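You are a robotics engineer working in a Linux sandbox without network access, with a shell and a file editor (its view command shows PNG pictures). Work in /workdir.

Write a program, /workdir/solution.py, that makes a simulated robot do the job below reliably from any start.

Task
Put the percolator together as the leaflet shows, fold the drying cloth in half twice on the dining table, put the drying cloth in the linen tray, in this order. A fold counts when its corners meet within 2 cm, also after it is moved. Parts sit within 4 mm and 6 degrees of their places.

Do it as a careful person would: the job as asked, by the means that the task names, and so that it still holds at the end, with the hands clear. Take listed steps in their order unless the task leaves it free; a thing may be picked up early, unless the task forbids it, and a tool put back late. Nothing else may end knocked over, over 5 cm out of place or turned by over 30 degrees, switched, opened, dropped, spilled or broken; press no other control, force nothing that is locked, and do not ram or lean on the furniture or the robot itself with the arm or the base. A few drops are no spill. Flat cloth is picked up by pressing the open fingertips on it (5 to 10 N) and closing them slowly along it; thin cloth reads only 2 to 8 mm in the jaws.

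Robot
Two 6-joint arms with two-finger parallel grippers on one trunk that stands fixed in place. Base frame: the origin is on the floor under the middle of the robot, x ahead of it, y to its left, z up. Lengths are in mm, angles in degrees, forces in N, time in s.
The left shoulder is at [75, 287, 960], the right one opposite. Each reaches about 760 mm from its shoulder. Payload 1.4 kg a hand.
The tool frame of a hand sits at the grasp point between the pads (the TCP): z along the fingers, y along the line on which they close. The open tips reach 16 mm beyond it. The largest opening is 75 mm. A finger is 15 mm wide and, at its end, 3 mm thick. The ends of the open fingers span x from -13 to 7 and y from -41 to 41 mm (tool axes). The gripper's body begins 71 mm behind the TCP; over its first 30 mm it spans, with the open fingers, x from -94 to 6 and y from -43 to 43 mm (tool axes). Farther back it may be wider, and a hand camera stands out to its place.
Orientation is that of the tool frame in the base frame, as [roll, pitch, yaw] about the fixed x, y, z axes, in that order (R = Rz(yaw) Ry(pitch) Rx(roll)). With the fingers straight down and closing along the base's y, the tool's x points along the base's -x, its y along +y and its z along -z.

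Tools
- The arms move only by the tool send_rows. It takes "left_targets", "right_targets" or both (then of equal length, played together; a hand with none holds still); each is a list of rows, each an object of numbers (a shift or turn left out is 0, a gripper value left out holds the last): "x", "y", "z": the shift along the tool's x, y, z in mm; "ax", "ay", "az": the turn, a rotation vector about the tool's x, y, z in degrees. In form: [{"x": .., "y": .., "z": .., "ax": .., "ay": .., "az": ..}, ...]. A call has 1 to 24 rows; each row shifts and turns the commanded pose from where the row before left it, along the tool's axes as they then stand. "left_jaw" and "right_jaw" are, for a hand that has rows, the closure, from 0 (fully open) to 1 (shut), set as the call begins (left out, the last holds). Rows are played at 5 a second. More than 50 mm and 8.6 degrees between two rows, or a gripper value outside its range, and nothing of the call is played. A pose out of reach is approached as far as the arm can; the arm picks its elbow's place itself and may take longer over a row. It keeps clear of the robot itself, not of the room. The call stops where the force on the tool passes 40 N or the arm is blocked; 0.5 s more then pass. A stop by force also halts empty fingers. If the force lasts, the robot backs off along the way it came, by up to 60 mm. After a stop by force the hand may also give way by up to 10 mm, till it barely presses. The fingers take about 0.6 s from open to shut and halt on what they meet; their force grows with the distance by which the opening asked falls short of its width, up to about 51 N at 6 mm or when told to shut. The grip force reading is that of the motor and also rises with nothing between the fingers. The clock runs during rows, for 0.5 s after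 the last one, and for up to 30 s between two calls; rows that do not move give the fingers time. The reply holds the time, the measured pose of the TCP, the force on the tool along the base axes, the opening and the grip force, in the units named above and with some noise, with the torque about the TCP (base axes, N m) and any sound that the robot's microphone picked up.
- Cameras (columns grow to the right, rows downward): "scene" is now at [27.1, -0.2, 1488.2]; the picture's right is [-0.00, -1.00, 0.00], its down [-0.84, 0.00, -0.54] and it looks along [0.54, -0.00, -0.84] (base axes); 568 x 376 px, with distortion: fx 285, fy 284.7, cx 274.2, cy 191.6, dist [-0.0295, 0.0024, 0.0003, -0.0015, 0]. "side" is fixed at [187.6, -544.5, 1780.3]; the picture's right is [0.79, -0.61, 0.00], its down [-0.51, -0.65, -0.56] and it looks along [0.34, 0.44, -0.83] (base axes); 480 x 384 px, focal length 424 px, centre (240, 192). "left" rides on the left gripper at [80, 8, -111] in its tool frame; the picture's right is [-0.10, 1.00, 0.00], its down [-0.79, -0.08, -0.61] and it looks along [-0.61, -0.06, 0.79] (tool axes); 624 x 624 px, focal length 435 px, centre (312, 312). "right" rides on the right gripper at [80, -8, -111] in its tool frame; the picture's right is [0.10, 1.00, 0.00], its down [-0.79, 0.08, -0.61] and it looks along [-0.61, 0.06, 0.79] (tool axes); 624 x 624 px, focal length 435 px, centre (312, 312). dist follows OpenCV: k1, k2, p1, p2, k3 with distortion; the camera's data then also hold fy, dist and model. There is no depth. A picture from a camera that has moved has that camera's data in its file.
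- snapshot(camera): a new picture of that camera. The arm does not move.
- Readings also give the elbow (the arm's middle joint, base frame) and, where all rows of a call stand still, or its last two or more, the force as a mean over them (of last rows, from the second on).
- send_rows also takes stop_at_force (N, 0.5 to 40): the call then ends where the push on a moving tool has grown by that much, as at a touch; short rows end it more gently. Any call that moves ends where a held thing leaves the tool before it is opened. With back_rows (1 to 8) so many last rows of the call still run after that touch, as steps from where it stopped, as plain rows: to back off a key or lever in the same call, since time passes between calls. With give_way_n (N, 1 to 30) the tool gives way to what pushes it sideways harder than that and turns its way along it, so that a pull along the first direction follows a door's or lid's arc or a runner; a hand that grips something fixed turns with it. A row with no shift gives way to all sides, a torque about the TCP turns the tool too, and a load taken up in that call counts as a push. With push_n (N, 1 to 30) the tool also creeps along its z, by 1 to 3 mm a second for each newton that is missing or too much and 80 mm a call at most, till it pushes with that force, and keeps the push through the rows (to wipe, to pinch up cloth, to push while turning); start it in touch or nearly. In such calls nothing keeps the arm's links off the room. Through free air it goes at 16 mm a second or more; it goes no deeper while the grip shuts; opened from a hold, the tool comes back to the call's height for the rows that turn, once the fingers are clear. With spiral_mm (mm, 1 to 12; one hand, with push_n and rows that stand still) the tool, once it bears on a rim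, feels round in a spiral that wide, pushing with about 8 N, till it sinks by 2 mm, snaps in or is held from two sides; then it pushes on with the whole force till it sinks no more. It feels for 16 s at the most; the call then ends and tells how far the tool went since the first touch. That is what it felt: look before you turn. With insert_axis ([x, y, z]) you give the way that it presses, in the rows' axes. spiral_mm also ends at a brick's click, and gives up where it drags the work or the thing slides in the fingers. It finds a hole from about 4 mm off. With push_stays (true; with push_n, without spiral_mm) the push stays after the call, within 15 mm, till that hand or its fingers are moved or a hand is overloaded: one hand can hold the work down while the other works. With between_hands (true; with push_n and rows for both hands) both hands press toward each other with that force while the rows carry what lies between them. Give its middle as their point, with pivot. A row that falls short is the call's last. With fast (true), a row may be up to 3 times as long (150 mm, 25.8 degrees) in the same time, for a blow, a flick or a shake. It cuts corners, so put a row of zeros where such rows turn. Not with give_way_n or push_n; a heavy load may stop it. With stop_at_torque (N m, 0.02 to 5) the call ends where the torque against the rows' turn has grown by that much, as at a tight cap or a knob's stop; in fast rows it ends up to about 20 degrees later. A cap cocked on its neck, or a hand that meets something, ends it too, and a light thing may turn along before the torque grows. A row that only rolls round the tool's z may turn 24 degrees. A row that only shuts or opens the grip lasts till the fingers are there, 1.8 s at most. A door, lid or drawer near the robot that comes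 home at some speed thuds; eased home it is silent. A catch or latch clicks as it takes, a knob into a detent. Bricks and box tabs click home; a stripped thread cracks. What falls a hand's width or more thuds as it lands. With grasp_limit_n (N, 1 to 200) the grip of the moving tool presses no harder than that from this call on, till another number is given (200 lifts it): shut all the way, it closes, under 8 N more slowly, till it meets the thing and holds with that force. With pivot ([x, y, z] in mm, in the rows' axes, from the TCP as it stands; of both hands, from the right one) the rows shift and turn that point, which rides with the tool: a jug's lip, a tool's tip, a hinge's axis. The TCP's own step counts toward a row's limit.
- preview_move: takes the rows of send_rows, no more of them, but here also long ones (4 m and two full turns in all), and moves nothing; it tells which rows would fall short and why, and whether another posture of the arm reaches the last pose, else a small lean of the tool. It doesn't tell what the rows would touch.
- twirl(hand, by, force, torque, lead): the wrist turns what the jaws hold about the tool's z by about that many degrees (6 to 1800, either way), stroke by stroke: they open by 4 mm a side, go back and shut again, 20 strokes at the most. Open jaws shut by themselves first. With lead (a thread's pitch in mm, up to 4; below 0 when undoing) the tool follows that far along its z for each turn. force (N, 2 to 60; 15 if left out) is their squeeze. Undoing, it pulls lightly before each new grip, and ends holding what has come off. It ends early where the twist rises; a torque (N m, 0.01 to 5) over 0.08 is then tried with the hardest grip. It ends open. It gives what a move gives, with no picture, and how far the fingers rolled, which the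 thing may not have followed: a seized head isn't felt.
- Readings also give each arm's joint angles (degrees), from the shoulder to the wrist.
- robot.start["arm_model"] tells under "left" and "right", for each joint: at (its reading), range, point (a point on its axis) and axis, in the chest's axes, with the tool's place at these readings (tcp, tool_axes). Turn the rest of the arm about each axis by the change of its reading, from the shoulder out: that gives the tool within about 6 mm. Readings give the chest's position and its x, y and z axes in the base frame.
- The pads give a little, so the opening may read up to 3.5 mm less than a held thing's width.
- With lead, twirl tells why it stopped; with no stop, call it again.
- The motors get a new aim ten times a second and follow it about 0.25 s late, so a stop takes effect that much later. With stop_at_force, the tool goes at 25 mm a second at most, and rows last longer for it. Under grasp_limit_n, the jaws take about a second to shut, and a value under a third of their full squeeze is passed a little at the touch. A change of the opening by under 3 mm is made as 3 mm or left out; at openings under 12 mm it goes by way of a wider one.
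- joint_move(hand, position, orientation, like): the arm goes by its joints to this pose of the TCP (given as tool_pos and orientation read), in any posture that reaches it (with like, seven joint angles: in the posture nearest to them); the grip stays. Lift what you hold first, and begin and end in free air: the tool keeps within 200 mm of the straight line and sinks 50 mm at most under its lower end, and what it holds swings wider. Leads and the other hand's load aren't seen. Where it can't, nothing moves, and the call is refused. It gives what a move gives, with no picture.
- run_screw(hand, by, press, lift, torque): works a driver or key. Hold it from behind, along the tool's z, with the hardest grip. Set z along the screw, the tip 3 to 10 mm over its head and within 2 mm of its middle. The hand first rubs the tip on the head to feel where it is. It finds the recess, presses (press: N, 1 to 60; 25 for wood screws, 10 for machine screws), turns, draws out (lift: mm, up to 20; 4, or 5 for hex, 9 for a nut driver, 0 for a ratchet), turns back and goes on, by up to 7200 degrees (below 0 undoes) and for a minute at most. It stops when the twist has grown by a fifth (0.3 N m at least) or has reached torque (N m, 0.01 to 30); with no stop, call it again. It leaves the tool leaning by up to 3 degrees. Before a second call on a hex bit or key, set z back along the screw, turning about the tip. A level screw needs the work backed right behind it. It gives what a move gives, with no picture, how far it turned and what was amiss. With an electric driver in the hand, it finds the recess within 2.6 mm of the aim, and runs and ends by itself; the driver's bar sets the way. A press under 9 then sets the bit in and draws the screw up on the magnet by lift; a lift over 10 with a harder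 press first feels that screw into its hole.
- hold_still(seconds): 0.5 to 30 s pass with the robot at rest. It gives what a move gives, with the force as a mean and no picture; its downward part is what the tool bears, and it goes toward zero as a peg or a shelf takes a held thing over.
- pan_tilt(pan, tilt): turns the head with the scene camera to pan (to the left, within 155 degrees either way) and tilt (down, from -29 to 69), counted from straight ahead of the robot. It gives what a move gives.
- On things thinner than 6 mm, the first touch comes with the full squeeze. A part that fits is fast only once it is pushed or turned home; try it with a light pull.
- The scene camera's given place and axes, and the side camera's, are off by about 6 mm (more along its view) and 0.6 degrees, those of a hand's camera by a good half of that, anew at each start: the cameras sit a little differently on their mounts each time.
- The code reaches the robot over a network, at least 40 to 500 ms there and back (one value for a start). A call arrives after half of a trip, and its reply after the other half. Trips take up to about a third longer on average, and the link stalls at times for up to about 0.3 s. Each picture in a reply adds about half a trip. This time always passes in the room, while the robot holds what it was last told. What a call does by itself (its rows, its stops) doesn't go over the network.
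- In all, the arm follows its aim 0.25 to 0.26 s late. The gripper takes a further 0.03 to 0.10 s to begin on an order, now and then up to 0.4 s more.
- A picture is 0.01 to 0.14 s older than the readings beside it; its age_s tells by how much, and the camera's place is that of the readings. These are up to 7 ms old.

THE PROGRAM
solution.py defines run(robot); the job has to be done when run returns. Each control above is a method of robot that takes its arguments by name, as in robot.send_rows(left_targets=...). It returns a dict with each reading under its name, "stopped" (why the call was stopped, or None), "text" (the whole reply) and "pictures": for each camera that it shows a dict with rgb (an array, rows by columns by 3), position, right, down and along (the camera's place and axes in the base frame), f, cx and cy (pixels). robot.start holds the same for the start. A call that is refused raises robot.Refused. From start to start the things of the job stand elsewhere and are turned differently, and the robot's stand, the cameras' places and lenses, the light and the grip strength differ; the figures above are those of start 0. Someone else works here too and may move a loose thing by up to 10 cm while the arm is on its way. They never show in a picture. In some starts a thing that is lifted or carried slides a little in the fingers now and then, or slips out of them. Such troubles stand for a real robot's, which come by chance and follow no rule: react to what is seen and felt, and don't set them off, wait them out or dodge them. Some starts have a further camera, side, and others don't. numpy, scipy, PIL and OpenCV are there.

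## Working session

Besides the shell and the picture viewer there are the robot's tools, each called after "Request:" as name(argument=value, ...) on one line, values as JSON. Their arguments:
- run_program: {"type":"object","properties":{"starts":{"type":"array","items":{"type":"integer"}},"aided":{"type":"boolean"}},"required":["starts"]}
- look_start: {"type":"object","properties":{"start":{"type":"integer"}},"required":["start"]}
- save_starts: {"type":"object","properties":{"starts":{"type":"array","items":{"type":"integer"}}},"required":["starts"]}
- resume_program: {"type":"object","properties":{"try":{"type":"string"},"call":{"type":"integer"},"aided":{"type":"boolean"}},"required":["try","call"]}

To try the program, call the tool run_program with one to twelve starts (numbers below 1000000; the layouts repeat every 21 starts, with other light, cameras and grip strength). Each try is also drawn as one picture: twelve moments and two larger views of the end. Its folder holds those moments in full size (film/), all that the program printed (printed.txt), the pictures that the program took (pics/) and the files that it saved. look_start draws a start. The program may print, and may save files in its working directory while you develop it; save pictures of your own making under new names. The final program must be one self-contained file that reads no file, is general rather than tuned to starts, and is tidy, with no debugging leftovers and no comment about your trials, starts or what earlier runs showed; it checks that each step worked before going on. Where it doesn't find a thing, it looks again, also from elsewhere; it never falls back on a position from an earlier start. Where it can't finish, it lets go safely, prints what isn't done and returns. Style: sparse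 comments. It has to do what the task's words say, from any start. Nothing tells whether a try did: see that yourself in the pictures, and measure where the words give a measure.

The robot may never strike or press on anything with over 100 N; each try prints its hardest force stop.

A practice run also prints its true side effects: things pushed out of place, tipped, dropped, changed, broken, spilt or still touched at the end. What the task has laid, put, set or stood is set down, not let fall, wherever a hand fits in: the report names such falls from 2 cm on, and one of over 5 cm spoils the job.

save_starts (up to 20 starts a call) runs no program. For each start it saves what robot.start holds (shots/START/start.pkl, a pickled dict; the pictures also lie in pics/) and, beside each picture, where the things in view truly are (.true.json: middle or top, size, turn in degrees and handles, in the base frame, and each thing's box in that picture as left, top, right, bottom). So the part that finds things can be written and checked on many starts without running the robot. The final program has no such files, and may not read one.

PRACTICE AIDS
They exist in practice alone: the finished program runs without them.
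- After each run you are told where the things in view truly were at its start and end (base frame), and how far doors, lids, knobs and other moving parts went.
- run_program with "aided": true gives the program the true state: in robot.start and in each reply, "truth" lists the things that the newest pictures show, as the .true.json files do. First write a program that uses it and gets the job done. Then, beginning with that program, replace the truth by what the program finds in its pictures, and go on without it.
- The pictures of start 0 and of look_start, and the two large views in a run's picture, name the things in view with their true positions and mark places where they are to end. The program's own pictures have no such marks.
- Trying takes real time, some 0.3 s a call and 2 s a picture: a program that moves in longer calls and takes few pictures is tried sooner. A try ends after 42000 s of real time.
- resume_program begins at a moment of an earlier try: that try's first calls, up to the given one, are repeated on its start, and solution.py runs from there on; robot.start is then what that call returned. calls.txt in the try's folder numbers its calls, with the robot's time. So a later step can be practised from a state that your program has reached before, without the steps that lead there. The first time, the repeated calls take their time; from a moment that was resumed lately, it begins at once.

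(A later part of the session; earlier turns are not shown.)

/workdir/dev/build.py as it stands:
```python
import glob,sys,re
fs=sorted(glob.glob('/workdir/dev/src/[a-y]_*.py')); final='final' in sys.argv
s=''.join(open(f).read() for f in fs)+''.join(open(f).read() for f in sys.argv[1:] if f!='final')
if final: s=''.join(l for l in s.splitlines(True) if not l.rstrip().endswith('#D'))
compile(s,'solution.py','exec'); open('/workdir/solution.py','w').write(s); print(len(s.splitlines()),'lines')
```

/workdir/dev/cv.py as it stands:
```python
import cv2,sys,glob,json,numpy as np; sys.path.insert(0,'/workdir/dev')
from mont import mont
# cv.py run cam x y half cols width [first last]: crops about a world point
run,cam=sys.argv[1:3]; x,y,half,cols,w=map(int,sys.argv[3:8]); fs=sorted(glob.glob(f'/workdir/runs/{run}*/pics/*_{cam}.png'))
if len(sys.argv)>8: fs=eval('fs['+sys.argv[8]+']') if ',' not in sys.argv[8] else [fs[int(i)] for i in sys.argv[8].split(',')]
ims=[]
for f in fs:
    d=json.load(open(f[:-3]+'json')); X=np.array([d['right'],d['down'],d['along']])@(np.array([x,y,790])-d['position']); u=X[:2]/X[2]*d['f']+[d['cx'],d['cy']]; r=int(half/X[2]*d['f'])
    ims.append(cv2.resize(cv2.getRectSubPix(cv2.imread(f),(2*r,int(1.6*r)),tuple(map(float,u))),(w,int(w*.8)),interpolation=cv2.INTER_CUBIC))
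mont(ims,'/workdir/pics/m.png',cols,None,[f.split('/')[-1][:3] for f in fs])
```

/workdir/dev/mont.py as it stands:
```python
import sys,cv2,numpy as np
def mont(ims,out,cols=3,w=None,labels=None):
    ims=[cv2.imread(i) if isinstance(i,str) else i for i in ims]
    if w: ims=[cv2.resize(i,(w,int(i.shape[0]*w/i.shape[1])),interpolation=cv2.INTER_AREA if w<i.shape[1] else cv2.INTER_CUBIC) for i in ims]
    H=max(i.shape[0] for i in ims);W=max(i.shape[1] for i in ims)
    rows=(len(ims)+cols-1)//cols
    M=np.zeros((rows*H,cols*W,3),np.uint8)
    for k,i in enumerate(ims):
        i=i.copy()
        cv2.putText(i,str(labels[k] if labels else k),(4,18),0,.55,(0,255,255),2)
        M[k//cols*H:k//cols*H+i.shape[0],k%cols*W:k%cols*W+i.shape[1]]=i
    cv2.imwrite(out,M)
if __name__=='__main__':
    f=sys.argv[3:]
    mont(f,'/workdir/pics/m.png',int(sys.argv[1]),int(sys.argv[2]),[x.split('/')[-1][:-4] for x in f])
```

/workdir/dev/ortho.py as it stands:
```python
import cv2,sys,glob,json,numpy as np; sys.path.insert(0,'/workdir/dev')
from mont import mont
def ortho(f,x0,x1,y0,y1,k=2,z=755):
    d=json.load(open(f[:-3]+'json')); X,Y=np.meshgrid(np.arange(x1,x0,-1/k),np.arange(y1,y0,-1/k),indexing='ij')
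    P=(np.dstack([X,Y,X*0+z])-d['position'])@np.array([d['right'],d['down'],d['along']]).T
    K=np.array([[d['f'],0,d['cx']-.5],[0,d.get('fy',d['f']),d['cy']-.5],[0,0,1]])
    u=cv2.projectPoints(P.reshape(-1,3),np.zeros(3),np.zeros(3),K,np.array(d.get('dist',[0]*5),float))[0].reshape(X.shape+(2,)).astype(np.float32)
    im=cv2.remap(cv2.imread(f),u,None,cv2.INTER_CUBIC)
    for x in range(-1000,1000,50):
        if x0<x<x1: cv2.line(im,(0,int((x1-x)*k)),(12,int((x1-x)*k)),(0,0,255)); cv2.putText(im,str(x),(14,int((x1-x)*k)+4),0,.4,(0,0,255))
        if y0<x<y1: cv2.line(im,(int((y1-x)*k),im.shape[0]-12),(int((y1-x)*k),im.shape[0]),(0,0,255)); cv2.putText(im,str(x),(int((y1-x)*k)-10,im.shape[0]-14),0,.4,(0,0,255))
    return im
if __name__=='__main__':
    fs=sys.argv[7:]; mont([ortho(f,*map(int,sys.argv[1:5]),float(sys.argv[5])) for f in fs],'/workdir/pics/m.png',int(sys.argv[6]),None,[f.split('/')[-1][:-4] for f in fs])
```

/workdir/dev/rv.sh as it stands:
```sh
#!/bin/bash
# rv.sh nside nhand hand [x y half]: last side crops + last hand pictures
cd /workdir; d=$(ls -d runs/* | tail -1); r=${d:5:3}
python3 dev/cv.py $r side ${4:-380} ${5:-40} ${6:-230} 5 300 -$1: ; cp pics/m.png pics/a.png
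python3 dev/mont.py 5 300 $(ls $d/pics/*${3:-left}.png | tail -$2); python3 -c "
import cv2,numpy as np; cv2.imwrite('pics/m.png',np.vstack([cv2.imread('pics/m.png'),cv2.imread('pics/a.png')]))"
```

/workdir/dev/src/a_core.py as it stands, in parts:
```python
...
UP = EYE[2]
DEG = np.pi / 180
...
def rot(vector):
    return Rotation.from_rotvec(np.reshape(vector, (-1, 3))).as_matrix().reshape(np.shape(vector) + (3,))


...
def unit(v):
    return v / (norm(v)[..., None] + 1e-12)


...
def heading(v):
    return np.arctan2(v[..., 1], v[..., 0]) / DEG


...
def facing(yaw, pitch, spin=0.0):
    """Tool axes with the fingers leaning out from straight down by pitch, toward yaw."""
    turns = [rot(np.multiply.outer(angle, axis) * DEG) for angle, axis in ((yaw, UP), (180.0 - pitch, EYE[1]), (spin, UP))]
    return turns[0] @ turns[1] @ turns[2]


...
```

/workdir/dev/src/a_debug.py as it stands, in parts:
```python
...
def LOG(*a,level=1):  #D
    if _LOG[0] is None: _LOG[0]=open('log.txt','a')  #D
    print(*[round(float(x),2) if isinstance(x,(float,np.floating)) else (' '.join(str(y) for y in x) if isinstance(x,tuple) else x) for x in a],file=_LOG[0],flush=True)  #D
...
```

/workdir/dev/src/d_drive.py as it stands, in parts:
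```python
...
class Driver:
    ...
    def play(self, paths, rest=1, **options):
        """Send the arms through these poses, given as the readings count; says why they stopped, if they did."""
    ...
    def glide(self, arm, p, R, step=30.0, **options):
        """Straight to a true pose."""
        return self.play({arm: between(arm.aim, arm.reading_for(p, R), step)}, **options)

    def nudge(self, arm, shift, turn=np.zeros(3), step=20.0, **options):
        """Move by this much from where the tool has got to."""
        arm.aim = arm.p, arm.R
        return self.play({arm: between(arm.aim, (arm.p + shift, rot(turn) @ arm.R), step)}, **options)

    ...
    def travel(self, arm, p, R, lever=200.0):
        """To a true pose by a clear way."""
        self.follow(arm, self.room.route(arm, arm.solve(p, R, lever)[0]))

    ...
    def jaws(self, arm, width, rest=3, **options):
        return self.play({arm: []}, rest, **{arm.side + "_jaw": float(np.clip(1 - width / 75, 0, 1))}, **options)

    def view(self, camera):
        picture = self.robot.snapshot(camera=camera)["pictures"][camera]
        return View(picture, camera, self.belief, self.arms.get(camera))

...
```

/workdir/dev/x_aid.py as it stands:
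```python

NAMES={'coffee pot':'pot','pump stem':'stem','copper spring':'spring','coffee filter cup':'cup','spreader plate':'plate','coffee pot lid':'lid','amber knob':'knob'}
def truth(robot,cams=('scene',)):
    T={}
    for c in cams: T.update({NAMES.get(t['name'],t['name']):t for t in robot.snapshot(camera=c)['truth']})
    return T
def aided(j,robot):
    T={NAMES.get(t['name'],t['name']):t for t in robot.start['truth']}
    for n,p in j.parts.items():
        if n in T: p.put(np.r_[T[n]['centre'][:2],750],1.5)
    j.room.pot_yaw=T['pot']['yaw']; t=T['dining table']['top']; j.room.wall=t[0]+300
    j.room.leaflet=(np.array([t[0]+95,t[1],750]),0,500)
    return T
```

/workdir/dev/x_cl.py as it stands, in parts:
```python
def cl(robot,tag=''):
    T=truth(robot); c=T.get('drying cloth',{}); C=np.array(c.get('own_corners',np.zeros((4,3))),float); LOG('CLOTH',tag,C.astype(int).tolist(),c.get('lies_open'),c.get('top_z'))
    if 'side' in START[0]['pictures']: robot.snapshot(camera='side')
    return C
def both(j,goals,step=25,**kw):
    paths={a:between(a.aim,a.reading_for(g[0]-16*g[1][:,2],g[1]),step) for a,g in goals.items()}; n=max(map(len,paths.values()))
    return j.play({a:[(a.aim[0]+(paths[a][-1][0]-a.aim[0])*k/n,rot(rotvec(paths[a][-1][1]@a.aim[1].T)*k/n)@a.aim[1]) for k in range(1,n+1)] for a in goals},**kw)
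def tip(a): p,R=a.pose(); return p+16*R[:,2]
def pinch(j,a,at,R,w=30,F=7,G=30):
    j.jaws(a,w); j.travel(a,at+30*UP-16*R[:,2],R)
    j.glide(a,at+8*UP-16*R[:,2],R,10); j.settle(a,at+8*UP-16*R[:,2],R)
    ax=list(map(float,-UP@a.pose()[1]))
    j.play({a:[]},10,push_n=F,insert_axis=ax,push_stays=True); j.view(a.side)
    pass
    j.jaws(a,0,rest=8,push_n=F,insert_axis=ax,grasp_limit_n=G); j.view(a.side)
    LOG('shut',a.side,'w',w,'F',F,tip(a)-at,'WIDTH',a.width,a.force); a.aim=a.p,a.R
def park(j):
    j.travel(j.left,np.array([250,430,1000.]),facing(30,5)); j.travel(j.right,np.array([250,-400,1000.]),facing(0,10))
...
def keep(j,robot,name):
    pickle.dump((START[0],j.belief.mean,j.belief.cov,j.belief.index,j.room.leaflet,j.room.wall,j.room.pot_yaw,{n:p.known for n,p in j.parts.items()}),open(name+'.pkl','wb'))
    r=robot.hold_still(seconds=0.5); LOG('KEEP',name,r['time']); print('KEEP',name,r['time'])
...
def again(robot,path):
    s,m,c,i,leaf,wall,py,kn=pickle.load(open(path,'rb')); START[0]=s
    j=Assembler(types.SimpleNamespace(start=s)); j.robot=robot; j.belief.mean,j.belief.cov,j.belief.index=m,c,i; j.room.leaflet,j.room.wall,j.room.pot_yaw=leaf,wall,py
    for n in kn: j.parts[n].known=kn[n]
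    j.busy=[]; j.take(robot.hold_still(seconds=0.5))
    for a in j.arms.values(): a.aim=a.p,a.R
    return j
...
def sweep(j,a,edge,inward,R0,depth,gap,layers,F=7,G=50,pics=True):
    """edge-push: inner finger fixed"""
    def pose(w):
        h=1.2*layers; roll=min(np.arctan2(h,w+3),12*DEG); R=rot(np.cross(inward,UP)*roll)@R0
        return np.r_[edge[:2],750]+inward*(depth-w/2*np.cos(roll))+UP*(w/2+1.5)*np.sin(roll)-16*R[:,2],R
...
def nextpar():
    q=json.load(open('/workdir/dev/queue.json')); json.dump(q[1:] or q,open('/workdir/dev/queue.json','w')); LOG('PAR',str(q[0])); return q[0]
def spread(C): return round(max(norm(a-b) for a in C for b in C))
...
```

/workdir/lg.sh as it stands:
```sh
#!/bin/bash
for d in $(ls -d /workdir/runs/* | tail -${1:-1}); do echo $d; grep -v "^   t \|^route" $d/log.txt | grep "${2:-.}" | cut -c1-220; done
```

Request:
resume_program(try="013_start2", call=17, aided=true)

```text
start 2: the program ran to its end; ended at 80 s after 47 calls; force stops 0; side effects: none; picture: runs/019_start2/film.png
truly, at the start (base frame, mm): coffee pot middle [456.0, -267.0, 807.0], turned -1.0 degrees; pump stem middle [338.0, -400.0, 815.0], turned 165.0 degrees; copper spring middle [645.0, -360.0, 760.0], turned 36.0 degrees; coffee filter cup middle [234.0, -426.0, 770.0], turned -76.0 degrees; spreader plate middle [266.0, -219.0, 757.0], turned 1.0 degrees; coffee pot lid middle [470.0, -401.0, 773.0], turned -155.0 degrees; amber knob middle [236.0, -337.0, 765.0], turned 2.0 degrees; drying cloth middle [375.0, 41.0, 751.0], its own corners [[226.0, -164.0, 751.0], [508.0, -166.0, 751.0], [517.0, 237.0, 751.0], [235.0, 239.0, 751.0]], 100% lying open; dining table top [471.0, 30.0, 750.0], turned -90.0 degrees; linen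 tray top [417.0, 411.0, 757.0], turned -99.0 degrees; leaflet middle [666.0, 38.0, 883.0], turned -87.0 degrees
truly, at the end (base frame, mm): coffee pot middle [456.0, -267.0, 807.0], turned -1.0 degrees; pump stem middle [338.0, -400.0, 815.0], turned 165.0 degrees; copper spring middle [645.0, -360.0, 760.0], turned 36.0 degrees; coffee filter cup middle [234.0, -426.0, 770.0], turned -76.0 degrees; spreader plate middle [266.0, -219.0, 757.0], turned 1.0 degrees; coffee pot lid middle [470.0, -401.0, 773.0], turned -155.0 degrees; amber knob middle [236.0, -337.0, 765.0], turned 2.0 degrees; drying cloth middle [380.0, 41.0, 752.0], its own corners [[440.0, -170.0, 751.0], [443.0, -159.0, 753.0], [451.0, 233.0, 751.0], [419.0, 199.0, 751.0]], 53% lying open; dining table top [471.0, 30.0, 750.0], turned -90.0 degrees; linen tray top [417.0, 411.0, 757.0], turned -99.0 degrees; linen tray middle [417.0, 411.0, 765.0], turned -99.0 degrees
KEEP strip 80.2
```

Request:
resume_program(try="013_start2", call=17, aided=true)

```text
start 2: the program ran to its end; ended at 80 s after 45 calls; force stops 0; side effects: none; picture: runs/020_start2/film.png
truly, at the start (base frame, mm): coffee pot middle [456.0, -267.0, 807.0], turned -1.0 degrees; pump stem middle [338.0, -400.0, 815.0], turned 165.0 degrees; copper spring middle [645.0, -360.0, 760.0], turned 36.0 degrees; coffee filter cup middle [234.0, -426.0, 770.0], turned -76.0 degrees; spreader plate middle [266.0, -219.0, 757.0], turned 1.0 degrees; coffee pot lid middle [470.0, -401.0, 773.0], turned -155.0 degrees; amber knob middle [236.0, -337.0, 765.0], turned 2.0 degrees; drying cloth middle [375.0, 41.0, 751.0], its own corners [[226.0, -164.0, 751.0], [508.0, -166.0, 751.0], [517.0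, 237.0, 751.0], [235.0, 239.0, 751.0]], 100% lying open; dining table top [471.0, 30.0, 750.0], turned -90.0 degrees; linen tray top [417.0, 411.0, 757.0], turned -99.0 degrees; leaflet middle [666.0, 38.0, 883.0], turned -87.0 degrees
truly, at the end (base frame, mm): coffee pot middle [456.0, -267.0, 807.0], turned -1.0 degrees; pump stem middle [338.0, -400.0, 815.0], turned 165.0 degrees; copper spring middle [645.0, -360.0, 760.0], turned 36.0 degrees; coffee filter cup middle [234.0, -426.0, 770.0], turned -76.0 degrees; spreader plate middle [266.0, -219.0, 757.0], turned 1.0 degrees; coffee pot lid middle [470.0, -401.0, 773.0], turned -155.0 degrees; amber knob middle [236.0, -337.0, 765.0], turned 2.0 degrees; drying cloth middle [379.0, 42.0, 752.0], its own corners [[440.0, -168.0, 751.0], [438.0, -162.0, 753.0], [448.0, 238.0, 753.0], [447.0, 235.0, 751.0]], 52% lying open; dining table top [471.0, 30.0, 750.0], turned -90.0 degrees; linen tray top [417.0, 411.0, 757.0], turned -99.0 degrees; linen tray middle [417.0, 411.0, 765.0], turned -99.0 degrees
KEEP strip 79.5
```

```bash
cd /workdir && ./lg.sh 2; python3 dev/ortho.py 260 490 -200 270 1.5 2 $(for d in $(ls -d runs/* | tail -2); do ls $d/pics/*scene.png | tail -1; ls $d/pics/*side.png | tail -1; done)
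```

```text
/workdir/runs/019_start2
PAR {'w': 50}
CLOTH  [[226, -164, 751], [508, -166, 751], [517, 237, 751], [235, 239, 751]] 1.0 752.0
shut left w 50 F 7 [1.38 1.41 0.75] WIDTH 2.1 [-1.3  0.6  7.8]
shut right w 50 F 7 [1.03 1.21 1.57] WIDTH 2.1 [-0.8  1.5  7.7]
CLOTH 0 70 [[266, -164, 751], [472, -162, 751], [471, 241, 751], [276, 237, 751]] 0.76 820.0
[374.15 174.42 805.55] [ 369.65 -101.8   801.06] [ 0.7 -0.3 -0.2] [-0.9 -0.2 -0.6]
CLOTH 0 140 [[353, -154, 762], [377, -143, 762], [406, 230, 767], [345, 212, 760]] 0.13 905.0
[375.38 175.71 890.69] [370.74 -98.61 891.7 ] [ 1.2 -0.4 -0.7] [ 1.1  1.7 -0.4]
CLOTH 118.5 140 [[468, -152, 762], [492, -143, 766], [516, 229, 770], [460, 195, 759]] 0.14 906.0
[492.79 172.89 892.71] [ 487.62 -104.61  892.95] [-1.2 -0.3  0.4] [-1.2  0.6 -1.2]
CLOTH 48.5 105 [[469, -167, 751], [478, -155, 751], [490, 225, 751], [454, 195, 751]] 0.27 870.0
[423.28 173.8  856.06] [ 418.68 -101.86  854.27] [ 1.  -2.  -1.4] [ 0.7  2.1 -0.3]
CLOTH -51.5 8 [[440, -169, 751], [443, -158, 753], [453, 232, 751], [419, 200, 751]] 0.5 777.0
[326.78 175.08 762.41] [318.68 -98.13 761.06] [0.9 0.6 1.2] [0.5 0.1 0. ]
CLOTH fold 1 [[440, -170, 751], [443, -159, 753], [451, 233, 751], [419, 199, 751]] 0.53 767.0
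KEEP strip 80.2
/workdir/runs/020_start2
PAR {'w': 62, 'inset': 50}
CLOTH  [[226, -164, 751], [508, -166, 751], [517, 237, 751], [235, 239, 751]] 1.0 752.0
shut left w 62 F 7 [1.33 2.08 0.96] WIDTH 2.1 [-1.1  0.1  7.9]
shut right w 62 F 7 [-0.09 -0.57  1.5 ] WIDTH 2.1 [-2.1  0.4  7.8]
CLOTH 0 70 [[266, -163, 751], [471, -162, 751], [472, 240, 751], [276, 238, 751]] 0.75 820.0
[372.87 190.31 805.69] [ 368.21 -118.65  801.2 ] [-1.3  0.3 -0.1] [-0.3  0.1 -0.3]
CLOTH 0 140 [[359, -163, 764], [383, -156, 767], [395, 241, 773], [364, 229, 765]] 0.1 907.0
[377.31 190.03 892.35] [ 369.66 -116.6   889.73] [ 0.7 -0.4 -0.8] [ 0.9 -0.5 -0.3]
CLOTH 118.5 140 [[468, -168, 767], [492, -159, 771], [506, 236, 773], [466, 218, 764]] 0.13 905.0
[492.53 188.38 891.83] [ 485.29 -121.32  891.38] [-1.   1.2 -0.1] [-1.7 -0.7  0.5]
CLOTH 48.5 105 [[473, -166, 751], [473, -160, 753], [470, 239, 751], [466, 236, 751]] 0.24 870.0
[425.35 189.24 856.6 ] [ 417.89 -118.01  854.48] [-0.1 -0.6  0.2] [ 0.2  0.9 -0.5]
CLOTH -51.5 8 [[440, -167, 751], [439, -161, 753], [449, 238, 753], [448, 235, 751]] 0.5 778.0
[325.14 190.51 762.58] [ 317.3  -114.22  760.68] [-0.1 -0.4 -0.3] [0.2 0.2 0.3]
CLOTH fold 1 [[440, -168, 751], [438, -162, 753], [448, 238, 753], [447, 235, 751]] 0.52 768.0
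KEEP strip 79.5
```

View /workdir/pics/m.png

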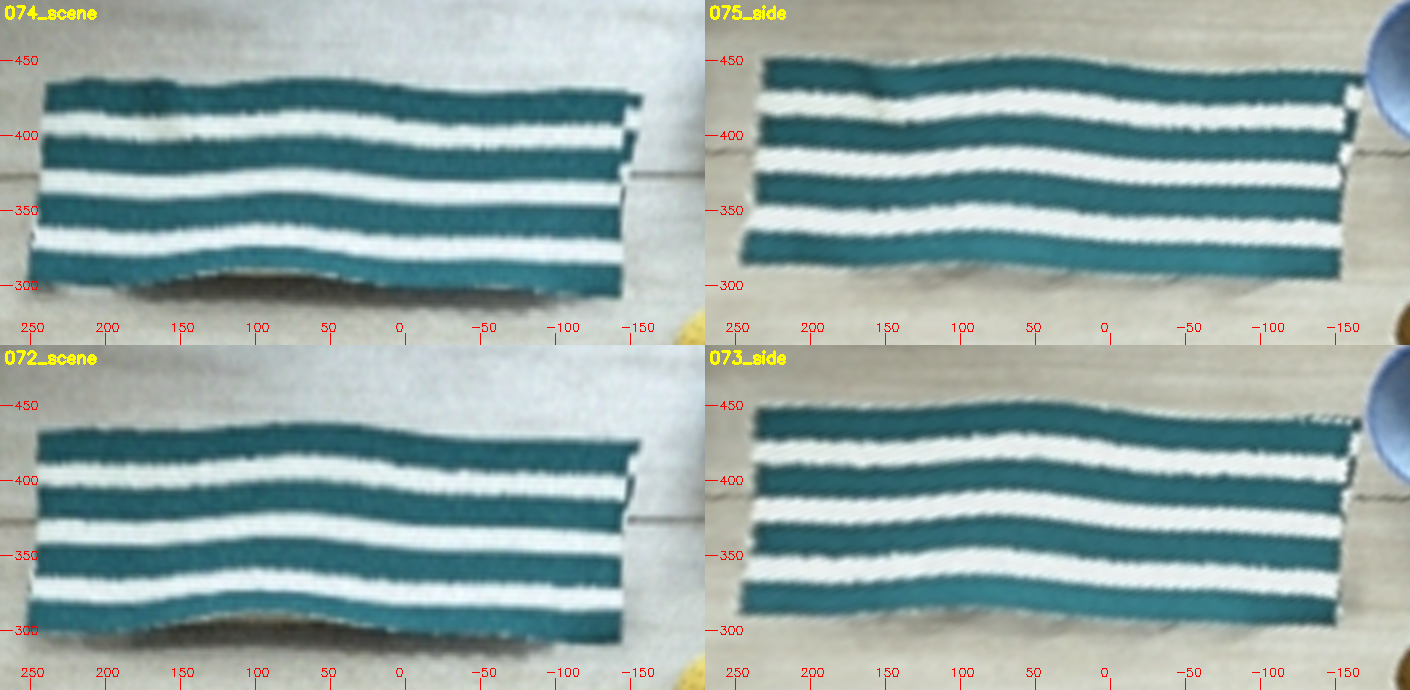

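```bash
cd /workdir && tail -1 runs/020_start2/calls.txt; cat >> dev/x_cl.py <<'EOF'
def lay2(j,robot,R,ex,ey,tag='fold 2'):
    L=j.left; m=np.r_[tip(L)[:2],751]; y0=-60-m[1]
    for dy,dz,roll in((0,100,0),(0,200,20),(y0,200,35),(y0+110,150,35),(y0+190,70,35),(y0+260,10,35)):
        Rk=rot(-ex*roll*DEG)@R; both(j,{L:(m+dy*ey+dz*UP,Rk)})
        if dz in(200,150) and roll==35: C=cl(robot,('HANG',dz,L.width,*tip(L).round()))
    j.jaws(L,22,rest=5); j.nudge(L,40*UP+30*ey); park(j); C=cl(robot,tag); LOG('RESULT',spread(C),(C-C.mean(0))[:,:2].round().astype(int).tolist()); return C
EOF
cat > dev/x4.py <<'EOF'
def run(robot):
    j=again(robot,'/workdir/runs/020_start2/strip.pkl'); L,Rr=j.left,j.right; P=nextpar()
    C=cl(robot); r,l=C[:2].mean(0),C[2:].mean(0); ey=unit(l-r); ex=np.cross(ey,UP); yaw=heading(ex)
    R=facing(yaw,0); pinch(j,L,(l+r)/2+(10-P['d'])*ex+P['off']*ey,R,P['w'],P.get('F',8),50); cl(robot,'pinched')
    lay2(j,robot,R,ex,ey); keep(j,robot,'square')
EOF
echo '[{"w":62,"d":55,"off":0},{"w":74,"d":55,"off":0},{"w":62,"d":35,"off":0},{"w":74,"d":80,"off":0}]' > dev/queue.json
python3 dev/build.py dev/x_aid.py dev/x_cl.py dev/x4.py
```

```text
62 79.5 s hold_still
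988 lines
```

Request:
resume_program(try="020_start2", call=62, aided=true)

```text
start 2: the program ran to its end; ended at 118 s after 33 calls; force stops 0; side effects: none; picture: runs/021_start2/film.png
truly, at the start (base frame, mm): coffee pot middle [456.0, -267.0, 807.0], turned -1.0 degrees; pump stem middle [338.0, -400.0, 815.0], turned 165.0 degrees; copper spring middle [645.0, -360.0, 760.0], turned 36.0 degrees; coffee filter cup middle [234.0, -426.0, 770.0], turned -76.0 degrees; spreader plate middle [266.0, -219.0, 757.0], turned 1.0 degrees; coffee pot lid middle [470.0, -401.0, 773.0], turned -155.0 degrees; amber knob middle [236.0, -337.0, 765.0], turned 2.0 degrees; drying cloth middle [375.0, 41.0, 751.0], its own corners [[226.0, -164.0, 751.0], [508.0, -166.0, 751.0], [517.0, 237.0, 751.0], [235.0, 239.0, 751.0]], 100% lying open; dining table top [471.0, 30.0, 750.0], turned -90.0 degrees; linen tray top [417.0, 411.0, 757.0], turned -99.0 degrees; leaflet middle [666.0, 38.0, 883.0], turned -87.0 degrees
truly, at the end (base frame, mm): coffee pot middle [456.0, -267.0, 807.0], turned -1.0 degrees; pump stem middle [338.0, -400.0, 815.0], turned 165.0 degrees; copper spring middle [645.0, -360.0, 760.0], turned 36.0 degrees; coffee filter cup middle [234.0, -426.0, 770.0], turned -76.0 degrees; spreader plate middle [266.0, -219.0, 757.0], turned 1.0 degrees; coffee pot lid middle [470.0, -401.0, 773.0], turned -155.0 degrees; amber knob middle [236.0, -337.0, 765.0], turned 2.0 degrees; drying cloth middle [387.0, 116.0, 758.0], its own corners [[455.0, 21.0, 752.0], [465.0, 46.0, 752.0], [450.0, 15.0, 751.0], [423.0, -4.0, 751.0]], 27% lying open; dining table top [471.0, 30.0, 750.0], turned -90.0 degrees; linen tray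 top [417.0, 411.0, 757.0], turned -99.0 degrees; linen tray middle [417.0, 411.0, 765.0], turned -99.0 degrees
KEEP square 117.7
```

Request:
resume_program(try="020_start2", call=62, aided=true)

```text
start 2: the program ran to its end; ended at 118 s after 33 calls; force stops 0; side effects: none; picture: runs/022_start2/film.png
truly, at the start (base frame, mm): coffee pot middle [456.0, -267.0, 807.0], turned -1.0 degrees; pump stem middle [338.0, -400.0, 815.0], turned 165.0 degrees; copper spring middle [645.0, -360.0, 760.0], turned 36.0 degrees; coffee filter cup middle [234.0, -426.0, 770.0], turned -76.0 degrees; spreader plate middle [266.0, -219.0, 757.0], turned 1.0 degrees; coffee pot lid middle [470.0, -401.0, 773.0], turned -155.0 degrees; amber knob middle [236.0, -337.0, 765.0], turned 2.0 degrees; drying cloth middle [375.0, 41.0, 751.0], its own corners [[226.0, -164.0, 751.0], [508.0, -166.0, 751.0], [517.0, 237.0, 751.0], [235.0, 239.0, 751.0]], 100% lying open; dining table top [471.0, 30.0, 750.0], turned -90.0 degrees; linen tray top [417.0, 411.0, 757.0], turned -99.0 degrees; leaflet middle [666.0, 38.0, 883.0], turned -87.0 degrees
truly, at the end (base frame, mm): coffee pot middle [456.0, -267.0, 807.0], turned -1.0 degrees; pump stem middle [338.0, -400.0, 815.0], turned 165.0 degrees; copper spring middle [645.0, -360.0, 760.0], turned 36.0 degrees; coffee filter cup middle [234.0, -426.0, 770.0], turned -76.0 degrees; spreader plate middle [266.0, -219.0, 757.0], turned 1.0 degrees; coffee pot lid middle [470.0, -401.0, 773.0], turned -155.0 degrees; amber knob middle [236.0, -337.0, 765.0], turned 2.0 degrees; drying cloth middle [394.0, 119.0, 762.0], its own corners [[451.0, 23.0, 751.0], [455.0, 36.0, 752.0], [436.0, 16.0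, 751.0], [415.0, 2.0, 751.0]], 25% lying open; dining table top [471.0, 30.0, 750.0], turned -90.0 degrees; linen tray top [417.0, 411.0, 757.0], turned -99.0 degrees; linen tray middle [417.0, 411.0, 765.0], turned -99.0 degrees
KEEP square 118.1
```

Request:
resume_program(try="020_start2", call=62, aided=true)

```text
start 2: the program ran to its end; ended at 118 s after 33 calls; force stops 0; side effects: none; picture: runs/023_start2/film.png
truly, at the start (base frame, mm): coffee pot middle [456.0, -267.0, 807.0], turned -1.0 degrees; pump stem middle [338.0, -400.0, 815.0], turned 165.0 degrees; copper spring middle [645.0, -360.0, 760.0], turned 36.0 degrees; coffee filter cup middle [234.0, -426.0, 770.0], turned -76.0 degrees; spreader plate middle [266.0, -219.0, 757.0], turned 1.0 degrees; coffee pot lid middle [470.0, -401.0, 773.0], turned -155.0 degrees; amber knob middle [236.0, -337.0, 765.0], turned 2.0 degrees; drying cloth middle [375.0, 41.0, 751.0], its own corners [[226.0, -164.0, 751.0], [508.0, -166.0, 751.0], [517.0, 237.0, 751.0], [235.0, 239.0, 751.0]], 100% lying open; dining table top [471.0, 30.0, 750.0], turned -90.0 degrees; linen tray top [417.0, 411.0, 757.0], turned -99.0 degrees; leaflet middle [666.0, 38.0, 883.0], turned -87.0 degrees
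truly, at the end (base frame, mm): coffee pot middle [456.0, -267.0, 807.0], turned -1.0 degrees; pump stem middle [338.0, -400.0, 815.0], turned 165.0 degrees; copper spring middle [645.0, -360.0, 760.0], turned 36.0 degrees; coffee filter cup middle [234.0, -426.0, 770.0], turned -76.0 degrees; spreader plate middle [266.0, -219.0, 757.0], turned 1.0 degrees; coffee pot lid middle [470.0, -401.0, 773.0], turned -155.0 degrees; amber knob middle [236.0, -337.0, 765.0], turned 2.0 degrees; drying cloth middle [414.0, 95.0, 764.0], its own corners [[320.0, -71.0, 751.0], [478.0, 42.0, 774.0], [532.0, 70.0, 751.0], [471.0, 170.0, 751.0]], 36% lying open; dining table top [471.0, 30.0, 750.0], turned -90.0 degrees; linen tray top [417.0, 411.0, 757.0], turned -99.0 degrees; linen tray middle [417.0, 411.0, 765.0], turned -99.0 degrees
KEEP square 118.2
```

Request:
resume_program(try="020_start2", call=62, aided=true)

```text
start 2: the program ran to its end; ended at 115 s after 30 calls; force stops 0; side effects: none; picture: runs/024_start2/film.png
truly, at the start (base frame, mm): coffee pot middle [456.0, -267.0, 807.0], turned -1.0 degrees; pump stem middle [338.0, -400.0, 815.0], turned 165.0 degrees; copper spring middle [645.0, -360.0, 760.0], turned 36.0 degrees; coffee filter cup middle [234.0, -426.0, 770.0], turned -76.0 degrees; spreader plate middle [266.0, -219.0, 757.0], turned 1.0 degrees; coffee pot lid middle [470.0, -401.0, 773.0], turned -155.0 degrees; amber knob middle [236.0, -337.0, 765.0], turned 2.0 degrees; drying cloth middle [375.0, 41.0, 751.0], its own corners [[226.0, -164.0, 751.0], [508.0, -166.0, 751.0], [517.0, 237.0, 751.0], [235.0, 239.0, 751.0]], 100% lying open; dining table top [471.0, 30.0, 750.0], turned -90.0 degrees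; linen tray top [417.0, 411.0, 757.0], turned -99.0 degrees; leaflet middle [666.0, 38.0, 883.0], turned -87.0 degrees
truly, at the end (base frame, mm): coffee pot middle [456.0, -267.0, 807.0], turned -1.0 degrees; pump stem middle [338.0, -400.0, 815.0], turned 165.0 degrees; copper spring middle [645.0, -360.0, 760.0], turned 36.0 degrees; coffee filter cup middle [234.0, -426.0, 770.0], turned -76.0 degrees; spreader plate middle [266.0, -219.0, 757.0], turned 1.0 degrees; coffee pot lid middle [470.0, -401.0, 773.0], turned -155.0 degrees; amber knob middle [236.0, -337.0, 765.0], turned 2.0 degrees; drying cloth middle [374.0, 122.0, 756.0], its own corners [[404.0, 3.0, 753.0], [402.0, 24.0, 756.0], [453.0, 30.0, 751.0], [431.0, 14.0, 751.0]], 30% lying open; dining table top [471.0, 30.0, 750.0], turned -90.0 degrees; linen tray top [417.0, 411.0, 757.0], turned -99.0 degrees; linen tray middle [417.0, 411.0, 765.0], turned -99.0 degrees
KEEP square 114.5
```

```bash
cd /workdir && ./lg.sh 4 "PAR\|shut\|pinched\|HANG\|RESULT"; python3 dev/ortho.py 280 490 -30 250 1.4 4 $(for d in $(ls -d runs/* | tail -4); do ls $d/pics/*side.png | tail -1; done)
```

```text
/workdir/runs/021_start2
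PAR {'w': 62, 'd': 55, 'off': 0}
shut left w 62 F 8 [ 0.69 -6.57  2.26] WIDTH 3.0 [ 1.1 -0.1  8.8]
CLOTH pinched [[440, -143, 751], [442, -125, 753], [461, 205, 752], [455, 209, 751]] 0.45 789.0
CLOTH HANG 200 3.0 398.0 -58.0 952.0 [[455, -65, 779], [467, -69, 809], [448, -63, 768], [432, -74, 751]] 0.08 979.0
CLOTH HANG 150 3.0 399.0 51.0 899.0 [[454, -20, 751], [460, 4, 759], [450, -25, 751], [425, -52, 751]] 0.15 925.0
RESULT 65 [[7, 2], [17, 26], [2, -4], [-25, -24]]
/workdir/runs/022_start2
PAR {'w': 74, 'd': 55, 'off': 0}
shut left w 74 F 8 [ 2.96 -7.08  2.35] WIDTH 3.0 [-1.3  0.6  8.5]
CLOTH pinched [[446, -144, 751], [445, -137, 753], [459, 204, 753], [453, 210, 751]] 0.45 788.0
CLOTH HANG 200 3.0 399.0 -57.0 953.0 [[463, -59, 787], [469, -67, 804], [442, -63, 765], [432, -75, 751]] 0.08 976.0
CLOTH HANG 150 3.0 402.0 52.0 900.0 [[459, -20, 751], [460, -6, 757], [447, -36, 751], [431, -57, 751]] 0.15 924.0
RESULT 53 [[12, 4], [16, 17], [-3, -3], [-24, -17]]
/workdir/runs/023_start2
PAR {'w': 62, 'd': 35, 'off': 0}
shut left w 62 F 8 [ 2.11 -4.75  1.76] WIDTH 3.0 [-0.5  0.8  8.2]
CLOTH pinched [[455, -150, 751], [460, -133, 752], [497, 186, 751], [469, 209, 751]] 0.49 777.0
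CLOTH HANG 200 2.7 419.0 -59.0 952.0 [[400, -136, 751], [476, -104, 799], [514, -24, 806], [470, 130, 751]] 0.21 966.0
CLOTH HANG 150 2.7 420.0 51.0 901.0 [[398, -137, 751], [462, -41, 763], [500, 24, 752], [474, 126, 751]] 0.24 914.0
RESULT 284 [[-130, -124], [28, -11], [82, 17], [21, 117]]
/workdir/runs/024_start2
PAR {'w': 74, 'd': 80, 'off': 0}
shut left w 74 F 8 [0.18 1.23 0.79] WIDTH 3.0 [-0.2  1.6  8.4]
CLOTH pinched [[421, -148, 751], [428, -121, 753], [447, 216, 753], [446, 213, 751]] 0.44 786.0
CLOTH HANG 200 3.0 371.0 -57.0 951.0 [[407, -74, 757], [402, -71, 783], [445, -38, 772], [437, -53, 768]] 0.08 972.0
CLOTH HANG 150 3.0 373.0 51.0 899.0 [[408, -35, 751], [403, -14, 756], [455, -3, 751], [433, -22, 751]] 0.14 920.0
RESULT 56 [[-18, -15], [-20, 6], [30, 12], [8, -4]]
```

View /workdir/pics/m.png

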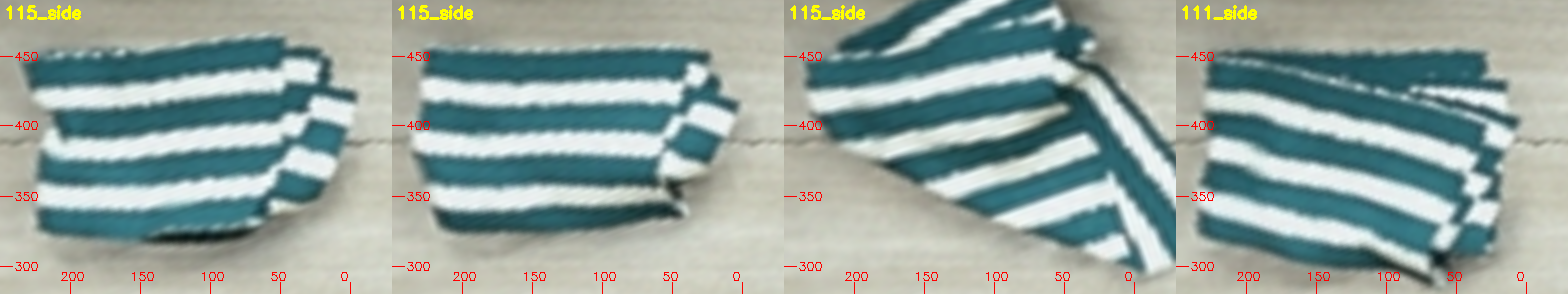

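```bash
cd /workdir
cat > dev/x4.py <<'EOF'
def run(robot):
    j=again(robot,'/workdir/runs/020_start2/strip.pkl'); L,Rr=j.left,j.right; P=nextpar()
    C=cl(robot); r,l=C[:2].mean(0),C[2:].mean(0); ey=unit(l-r); ex=np.cross(ey,UP); yaw=heading(ex)
    R=facing(yaw,P['pitch']); sweep(j,L,r-P['d']*ex,ey,R,P['depth'],10,2); cl(robot,'pinched'); m=np.r_[tip(L)[:2],751]
    c=(l+r)/2-P['d']*ex; rad=(c-m)@ey; R1=L.pose()[1]
    for t in(25,50,75,100,125,150,165,176):
        Rk=rot(-ex*40*t/176*DEG)@R1
        both(j,{L:(c-rad*np.cos(t*DEG)*ey+P['h']*rad*np.sin(t*DEG)*UP,Rk)}); cl(robot,(t,L.width,*tip(L).round()))
    j.view('left'); j.jaws(L,16,rest=5); j.view('left'); j.nudge(L,30*ey,step=10); j.view('left'); j.nudge(L,50*UP); j.view('left')
    park(j); C=cl(robot,'fold 2'); LOG('RESULT',spread(C),(C-C.mean(0))[:,:2].round().astype(int).tolist()); keep(j,robot,'square')
EOF
echo '[{"pitch":35,"d":28,"depth":36,"h":0.8}]' > dev/queue.json
python3 dev/build.py dev/x_aid.py dev/x_cl.py dev/x4.py
```

```text
993 lines
```

Request:
resume_program(try="020_start2", call=62, aided=true)

```text
start 2: the program ran to its end; ended at 128 s after 59 calls; force stops 0; side effects: none; picture: runs/025_start2/film.png
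truly, at the start (base frame, mm): coffee pot middle [456.0, -267.0, 807.0], turned -1.0 degrees; pump stem middle [338.0, -400.0, 815.0], turned 165.0 degrees; copper spring middle [645.0, -360.0, 760.0], turned 36.0 degrees; coffee filter cup middle [234.0, -426.0, 770.0], turned -76.0 degrees; spreader plate middle [266.0, -219.0, 757.0], turned 1.0 degrees; coffee pot lid middle [470.0, -401.0, 773.0], turned -155.0 degrees; amber knob middle [236.0, -337.0, 765.0], turned 2.0 degrees; drying cloth middle [375.0, 41.0, 751.0], its own corners [[226.0, -164.0, 751.0], [508.0, -166.0, 751.0], [517.0, 237.0, 751.0], [235.0, 239.0, 751.0]], 100% lying open; dining table top [471.0, 30.0, 750.0], turned -90.0 degrees; linen tray top [417.0, 411.0, 757.0], turned -99.0 degrees; leaflet middle [666.0, 38.0, 883.0], turned -87.0 degrees
truly, at the end (base frame, mm): coffee pot middle [456.0, -267.0, 807.0], turned -1.0 degrees; pump stem middle [338.0, -400.0, 815.0], turned 165.0 degrees; copper spring middle [645.0, -360.0, 760.0], turned 36.0 degrees; coffee filter cup middle [234.0, -426.0, 770.0], turned -76.0 degrees; spreader plate middle [266.0, -219.0, 757.0], turned 1.0 degrees; coffee pot lid middle [470.0, -401.0, 773.0], turned -155.0 degrees; amber knob middle [236.0, -337.0, 765.0], turned 2.0 degrees; drying cloth middle [395.0, 120.0, 759.0], its own corners [[513.0, 70.0, 751.0], [437.0, 230.0, 785.0], [449.0, 225.0, 753.0], [449.0, 221.0, 751.0]], 31% lying open; dining table top [471.0, 30.0, 750.0], turned -90.0 degrees; linen tray top [417.0, 411.0, 757.0], turned -99.0 degrees; linen tray middle [417.0, 411.0, 765.0], turned -99.0 degrees
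KEEP square 128.2
```

```bash
cd /workdir && ./lg.sh; dev/rv.sh 10 8
```

```text
/workdir/runs/025_start2
PAR {'pitch': 35, 'd': 28, 'depth': 36, 'h': 0.8}
CLOTH  [[440, -168, 751], [438, -162, 753], [448, 238, 753], [447, 235, 751]] 0.52 768.0
  pressed [-0.19  0.32  5.67] [-2.4  1.7  4.8]
  step 39.6 39.9 [ 3.1  -5.15  5.69] [-0.6  1.4  5.3] 96.7
  step 33.2 33.0 [ 3.69 -6.69  5.52] [-1.2 -0.4  6.9] 98.1
  step 26.8 25.5 [ 3.46 -7.55  5.53] [ 0.4 -2.3  7. ] 99.6
  step 20.4 20.7 [ 2.07 -4.44  4.86] [ 0.5 -0.6  5.9] 101.0
  step 14.0 12.9 [ 0.99 -0.63  5.31] [-0.1 -2.   6.3] 102.4
  step 0 2.1 [0.48 0.01 6.29] [ 0.2 -2.2  8.4] 104.4
CLOTH pinched [[421, -152, 751], [422, -149, 753], [449, 224, 753], [449, 221, 751]] 0.49 771.0
CLOTH 25 2.1 396.0 -93.0 767.0 [[430, -112, 763], [406, -111, 757], [449, 225, 753], [449, 221, 751]] 0.46 786.0
CLOTH 50 2.1 415.0 -70.0 856.0 [[444, -123, 759], [428, -84, 843], [449, 225, 753], [449, 221, 751]] 0.44 867.0
CLOTH 75 2.1 415.0 -5.0 882.0 [[441, -116, 755], [429, -20, 871], [449, 225, 753], [449, 221, 751]] 0.38 894.0
CLOTH 100 2.1 417.0 67.0 883.0 [[492, 5, 758], [433, 52, 874], [449, 225, 753], [449, 221, 751]] 0.36 896.0
CLOTH 125 2.1 418.0 133.0 861.0 [[503, 45, 751], [434, 116, 854], [449, 225, 753], [449, 221, 751]] 0.35 875.0
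CLOTH 150 2.1 422.0 181.0 823.0 [[511, 72, 753], [436, 163, 818], [449, 225, 753], [449, 221, 751]] 0.33 836.0
CLOTH 165 2.1 422.0 198.0 792.0 [[512, 71, 753], [437, 179, 787], [449, 225, 753], [449, 221, 751]] 0.32 808.0
CLOTH 176 2.1 425.0 203.0 768.0 [[512, 70, 751], [441, 184, 763], [448, 224, 753], [448, 221, 751]] 0.31 802.0
CLOTH fold 2 [[513, 70, 751], [437, 230, 785], [449, 225, 753], [449, 221, 751]] 0.31 799.0
RESULT 180 [[51, -116], [-25, 44], [-13, 38], [-13, 34]]
KEEP square 128.2
```

View /workdir/pics/m.png

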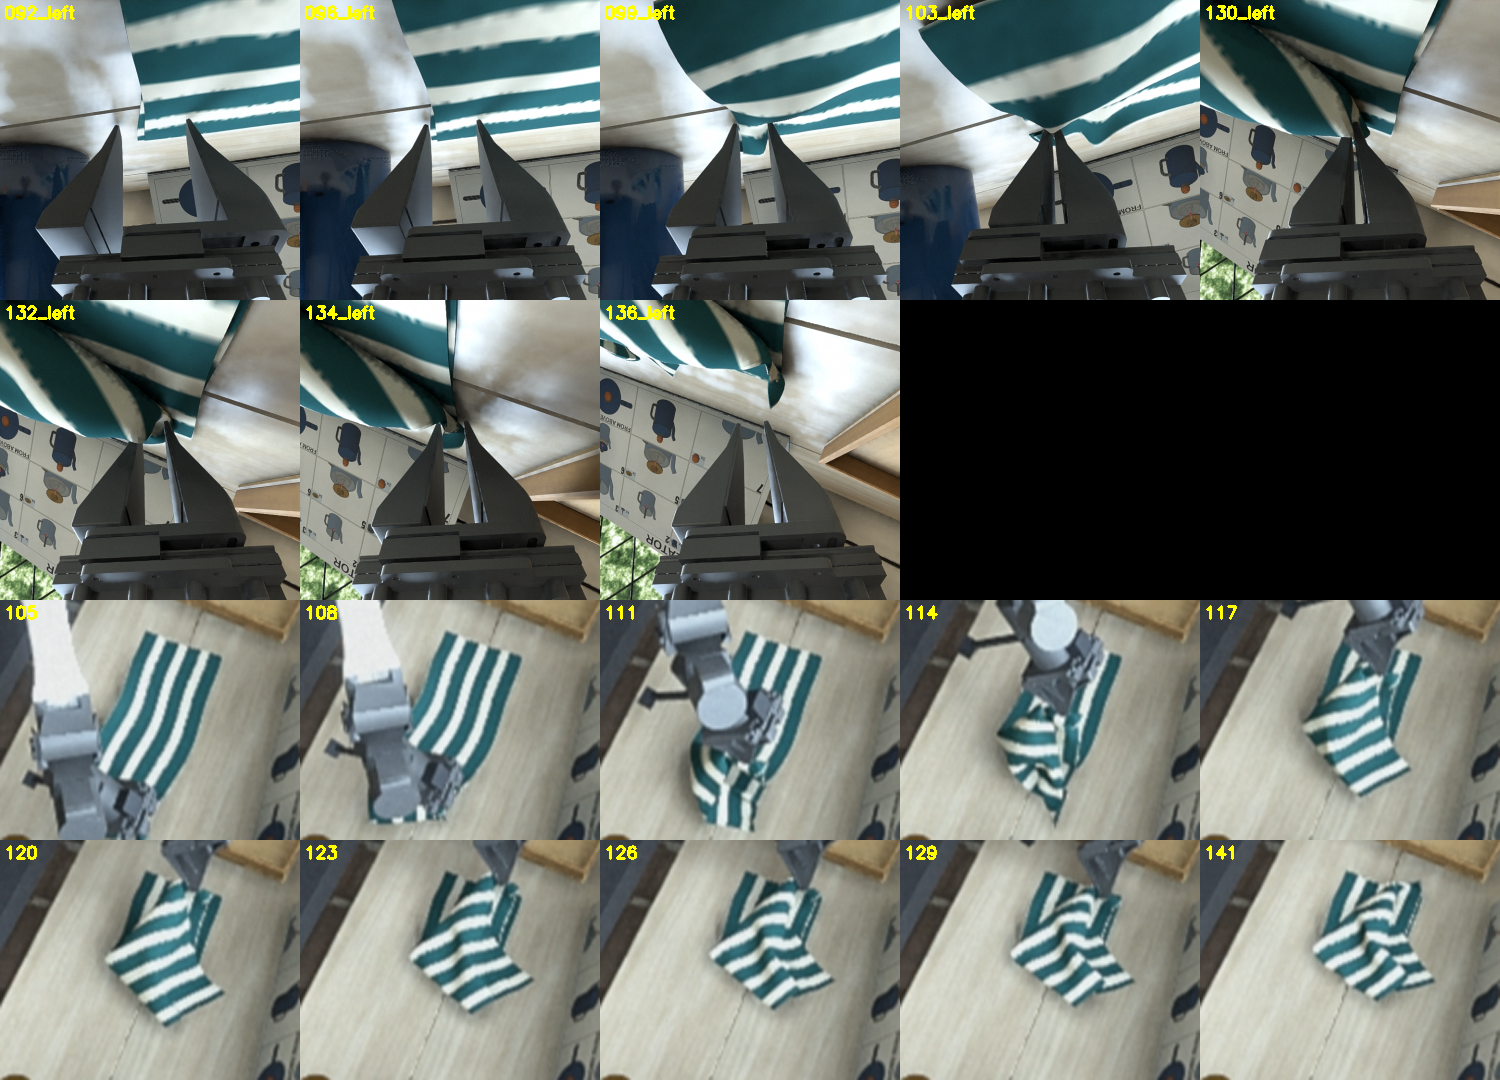

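```bash
cd /workdir && cat >> dev/x_cl.py <<'EOF'
def rub(j,robot,a,at,R,moves,F=7,w=0):
    j.jaws(a,w); j.travel(a,at+30*UP-16*R[:,2],R); j.glide(a,at+10*UP-16*R[:,2],R,10)
    ax=lambda: list(map(float,-UP@a.pose()[1]))
    j.play({a:[]},10,push_n=F,insert_axis=ax(),push_stays=True); C0=cl(robot,('pressed',*tip(a).round(1)))
    for d in moves:
        t=tip(a); j.nudge(a,d,step=5,push_n=F,insert_axis=ax(),push_stays=True); C=np.array(truth(robot)['drying cloth']['own_corners'])
        LOG('RUB',F,(tip(a)-t).round(),(C-C0)[:,:2].astype(int).tolist(),a.force); C0=C; j.view(a.side)
    j.nudge(a,40*UP)
EOF
cat > dev/x4.py <<'EOF'
def run(robot):
    j=again(robot,'/workdir/runs/020_start2/strip.pkl'); L,Rr=j.left,j.right; P=nextpar()
    C=cl(robot); r,l=C[:2].mean(0),C[2:].mean(0); ey=unit(l-r); ex=np.cross(ey,UP); yaw=heading(ex)
    R=facing(yaw,0)
    sweep(j,Rr,r-25*ex,ey,R,P['depth'],10,P['lay'],F=P['F']); cl(robot,'pinched'); j.nudge(Rr,60*UP+20*ey); cl(robot,'lifted')
    C=cl(robot); rub(j,robot,L,C[2:].mean(0)-25*ex-30*ey,R,[20*ey,-30*ey,-30*ey],P['F'])
EOF
echo '[{"depth":38,"lay":2,"F":7},{"depth":52,"lay":3,"F":12}]' > dev/queue.json
python3 dev/build.py dev/x_aid.py dev/x_cl.py dev/x4.py
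```

```text
997 lines
```

Request:
resume_program(try="020_start2", call=62, aided=true)

```text
start 2: the program ran to its end; ended at 119 s after 42 calls; force stops 0; side effects: drying towel is still touched; picture: runs/026_start2/film.png
truly, at the start (base frame, mm): coffee pot middle [456.0, -267.0, 807.0], turned -1.0 degrees; pump stem middle [338.0, -400.0, 815.0], turned 165.0 degrees; copper spring middle [645.0, -360.0, 760.0], turned 36.0 degrees; coffee filter cup middle [234.0, -426.0, 770.0], turned -76.0 degrees; spreader plate middle [266.0, -219.0, 757.0], turned 1.0 degrees; coffee pot lid middle [470.0, -401.0, 773.0], turned -155.0 degrees; amber knob middle [236.0, -337.0, 765.0], turned 2.0 degrees; drying cloth middle [375.0, 41.0, 751.0], its own corners [[226.0, -164.0, 751.0], [508.0, -166.0, 751.0], [517.0, 237.0, 751.0], [235.0, 239.0, 751.0]], 100% lying open; dining table top [471.0, 30.0, 750.0], turned -90.0 degrees; linen tray top [417.0, 411.0, 757.0], turned -99.0 degrees; leaflet middle [666.0, 38.0, 883.0], turned -87.0 degrees
truly, at the end (base frame, mm): coffee pot middle [456.0, -267.0, 807.0], turned -1.0 degrees; pump stem middle [338.0, -400.0, 815.0], turned 165.0 degrees; copper spring middle [645.0, -360.0, 760.0], turned 36.0 degrees; coffee filter cup middle [234.0, -426.0, 770.0], turned -76.0 degrees; spreader plate middle [266.0, -219.0, 757.0], turned 1.0 degrees; coffee pot lid middle [470.0, -401.0, 773.0], turned -155.0 degrees; amber knob middle [236.0, -337.0, 765.0], turned 2.0 degrees; drying cloth middle [381.0, 37.0, 758.0], its own corners [[433.0, -110.0, 789.0], [422.0, -115.0, 815.0], [454.0, 215.0, 753.0], [452.0, 212.0, 751.0]], 46% lying open; dining table top [471.0,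 30.0, 750.0], turned -90.0 degrees; linen tray middle [417.0, 411.0, 765.0], turned -99.0 degrees; leaflet middle [666.0, 38.0, 883.0], turned -87.0 degrees
```

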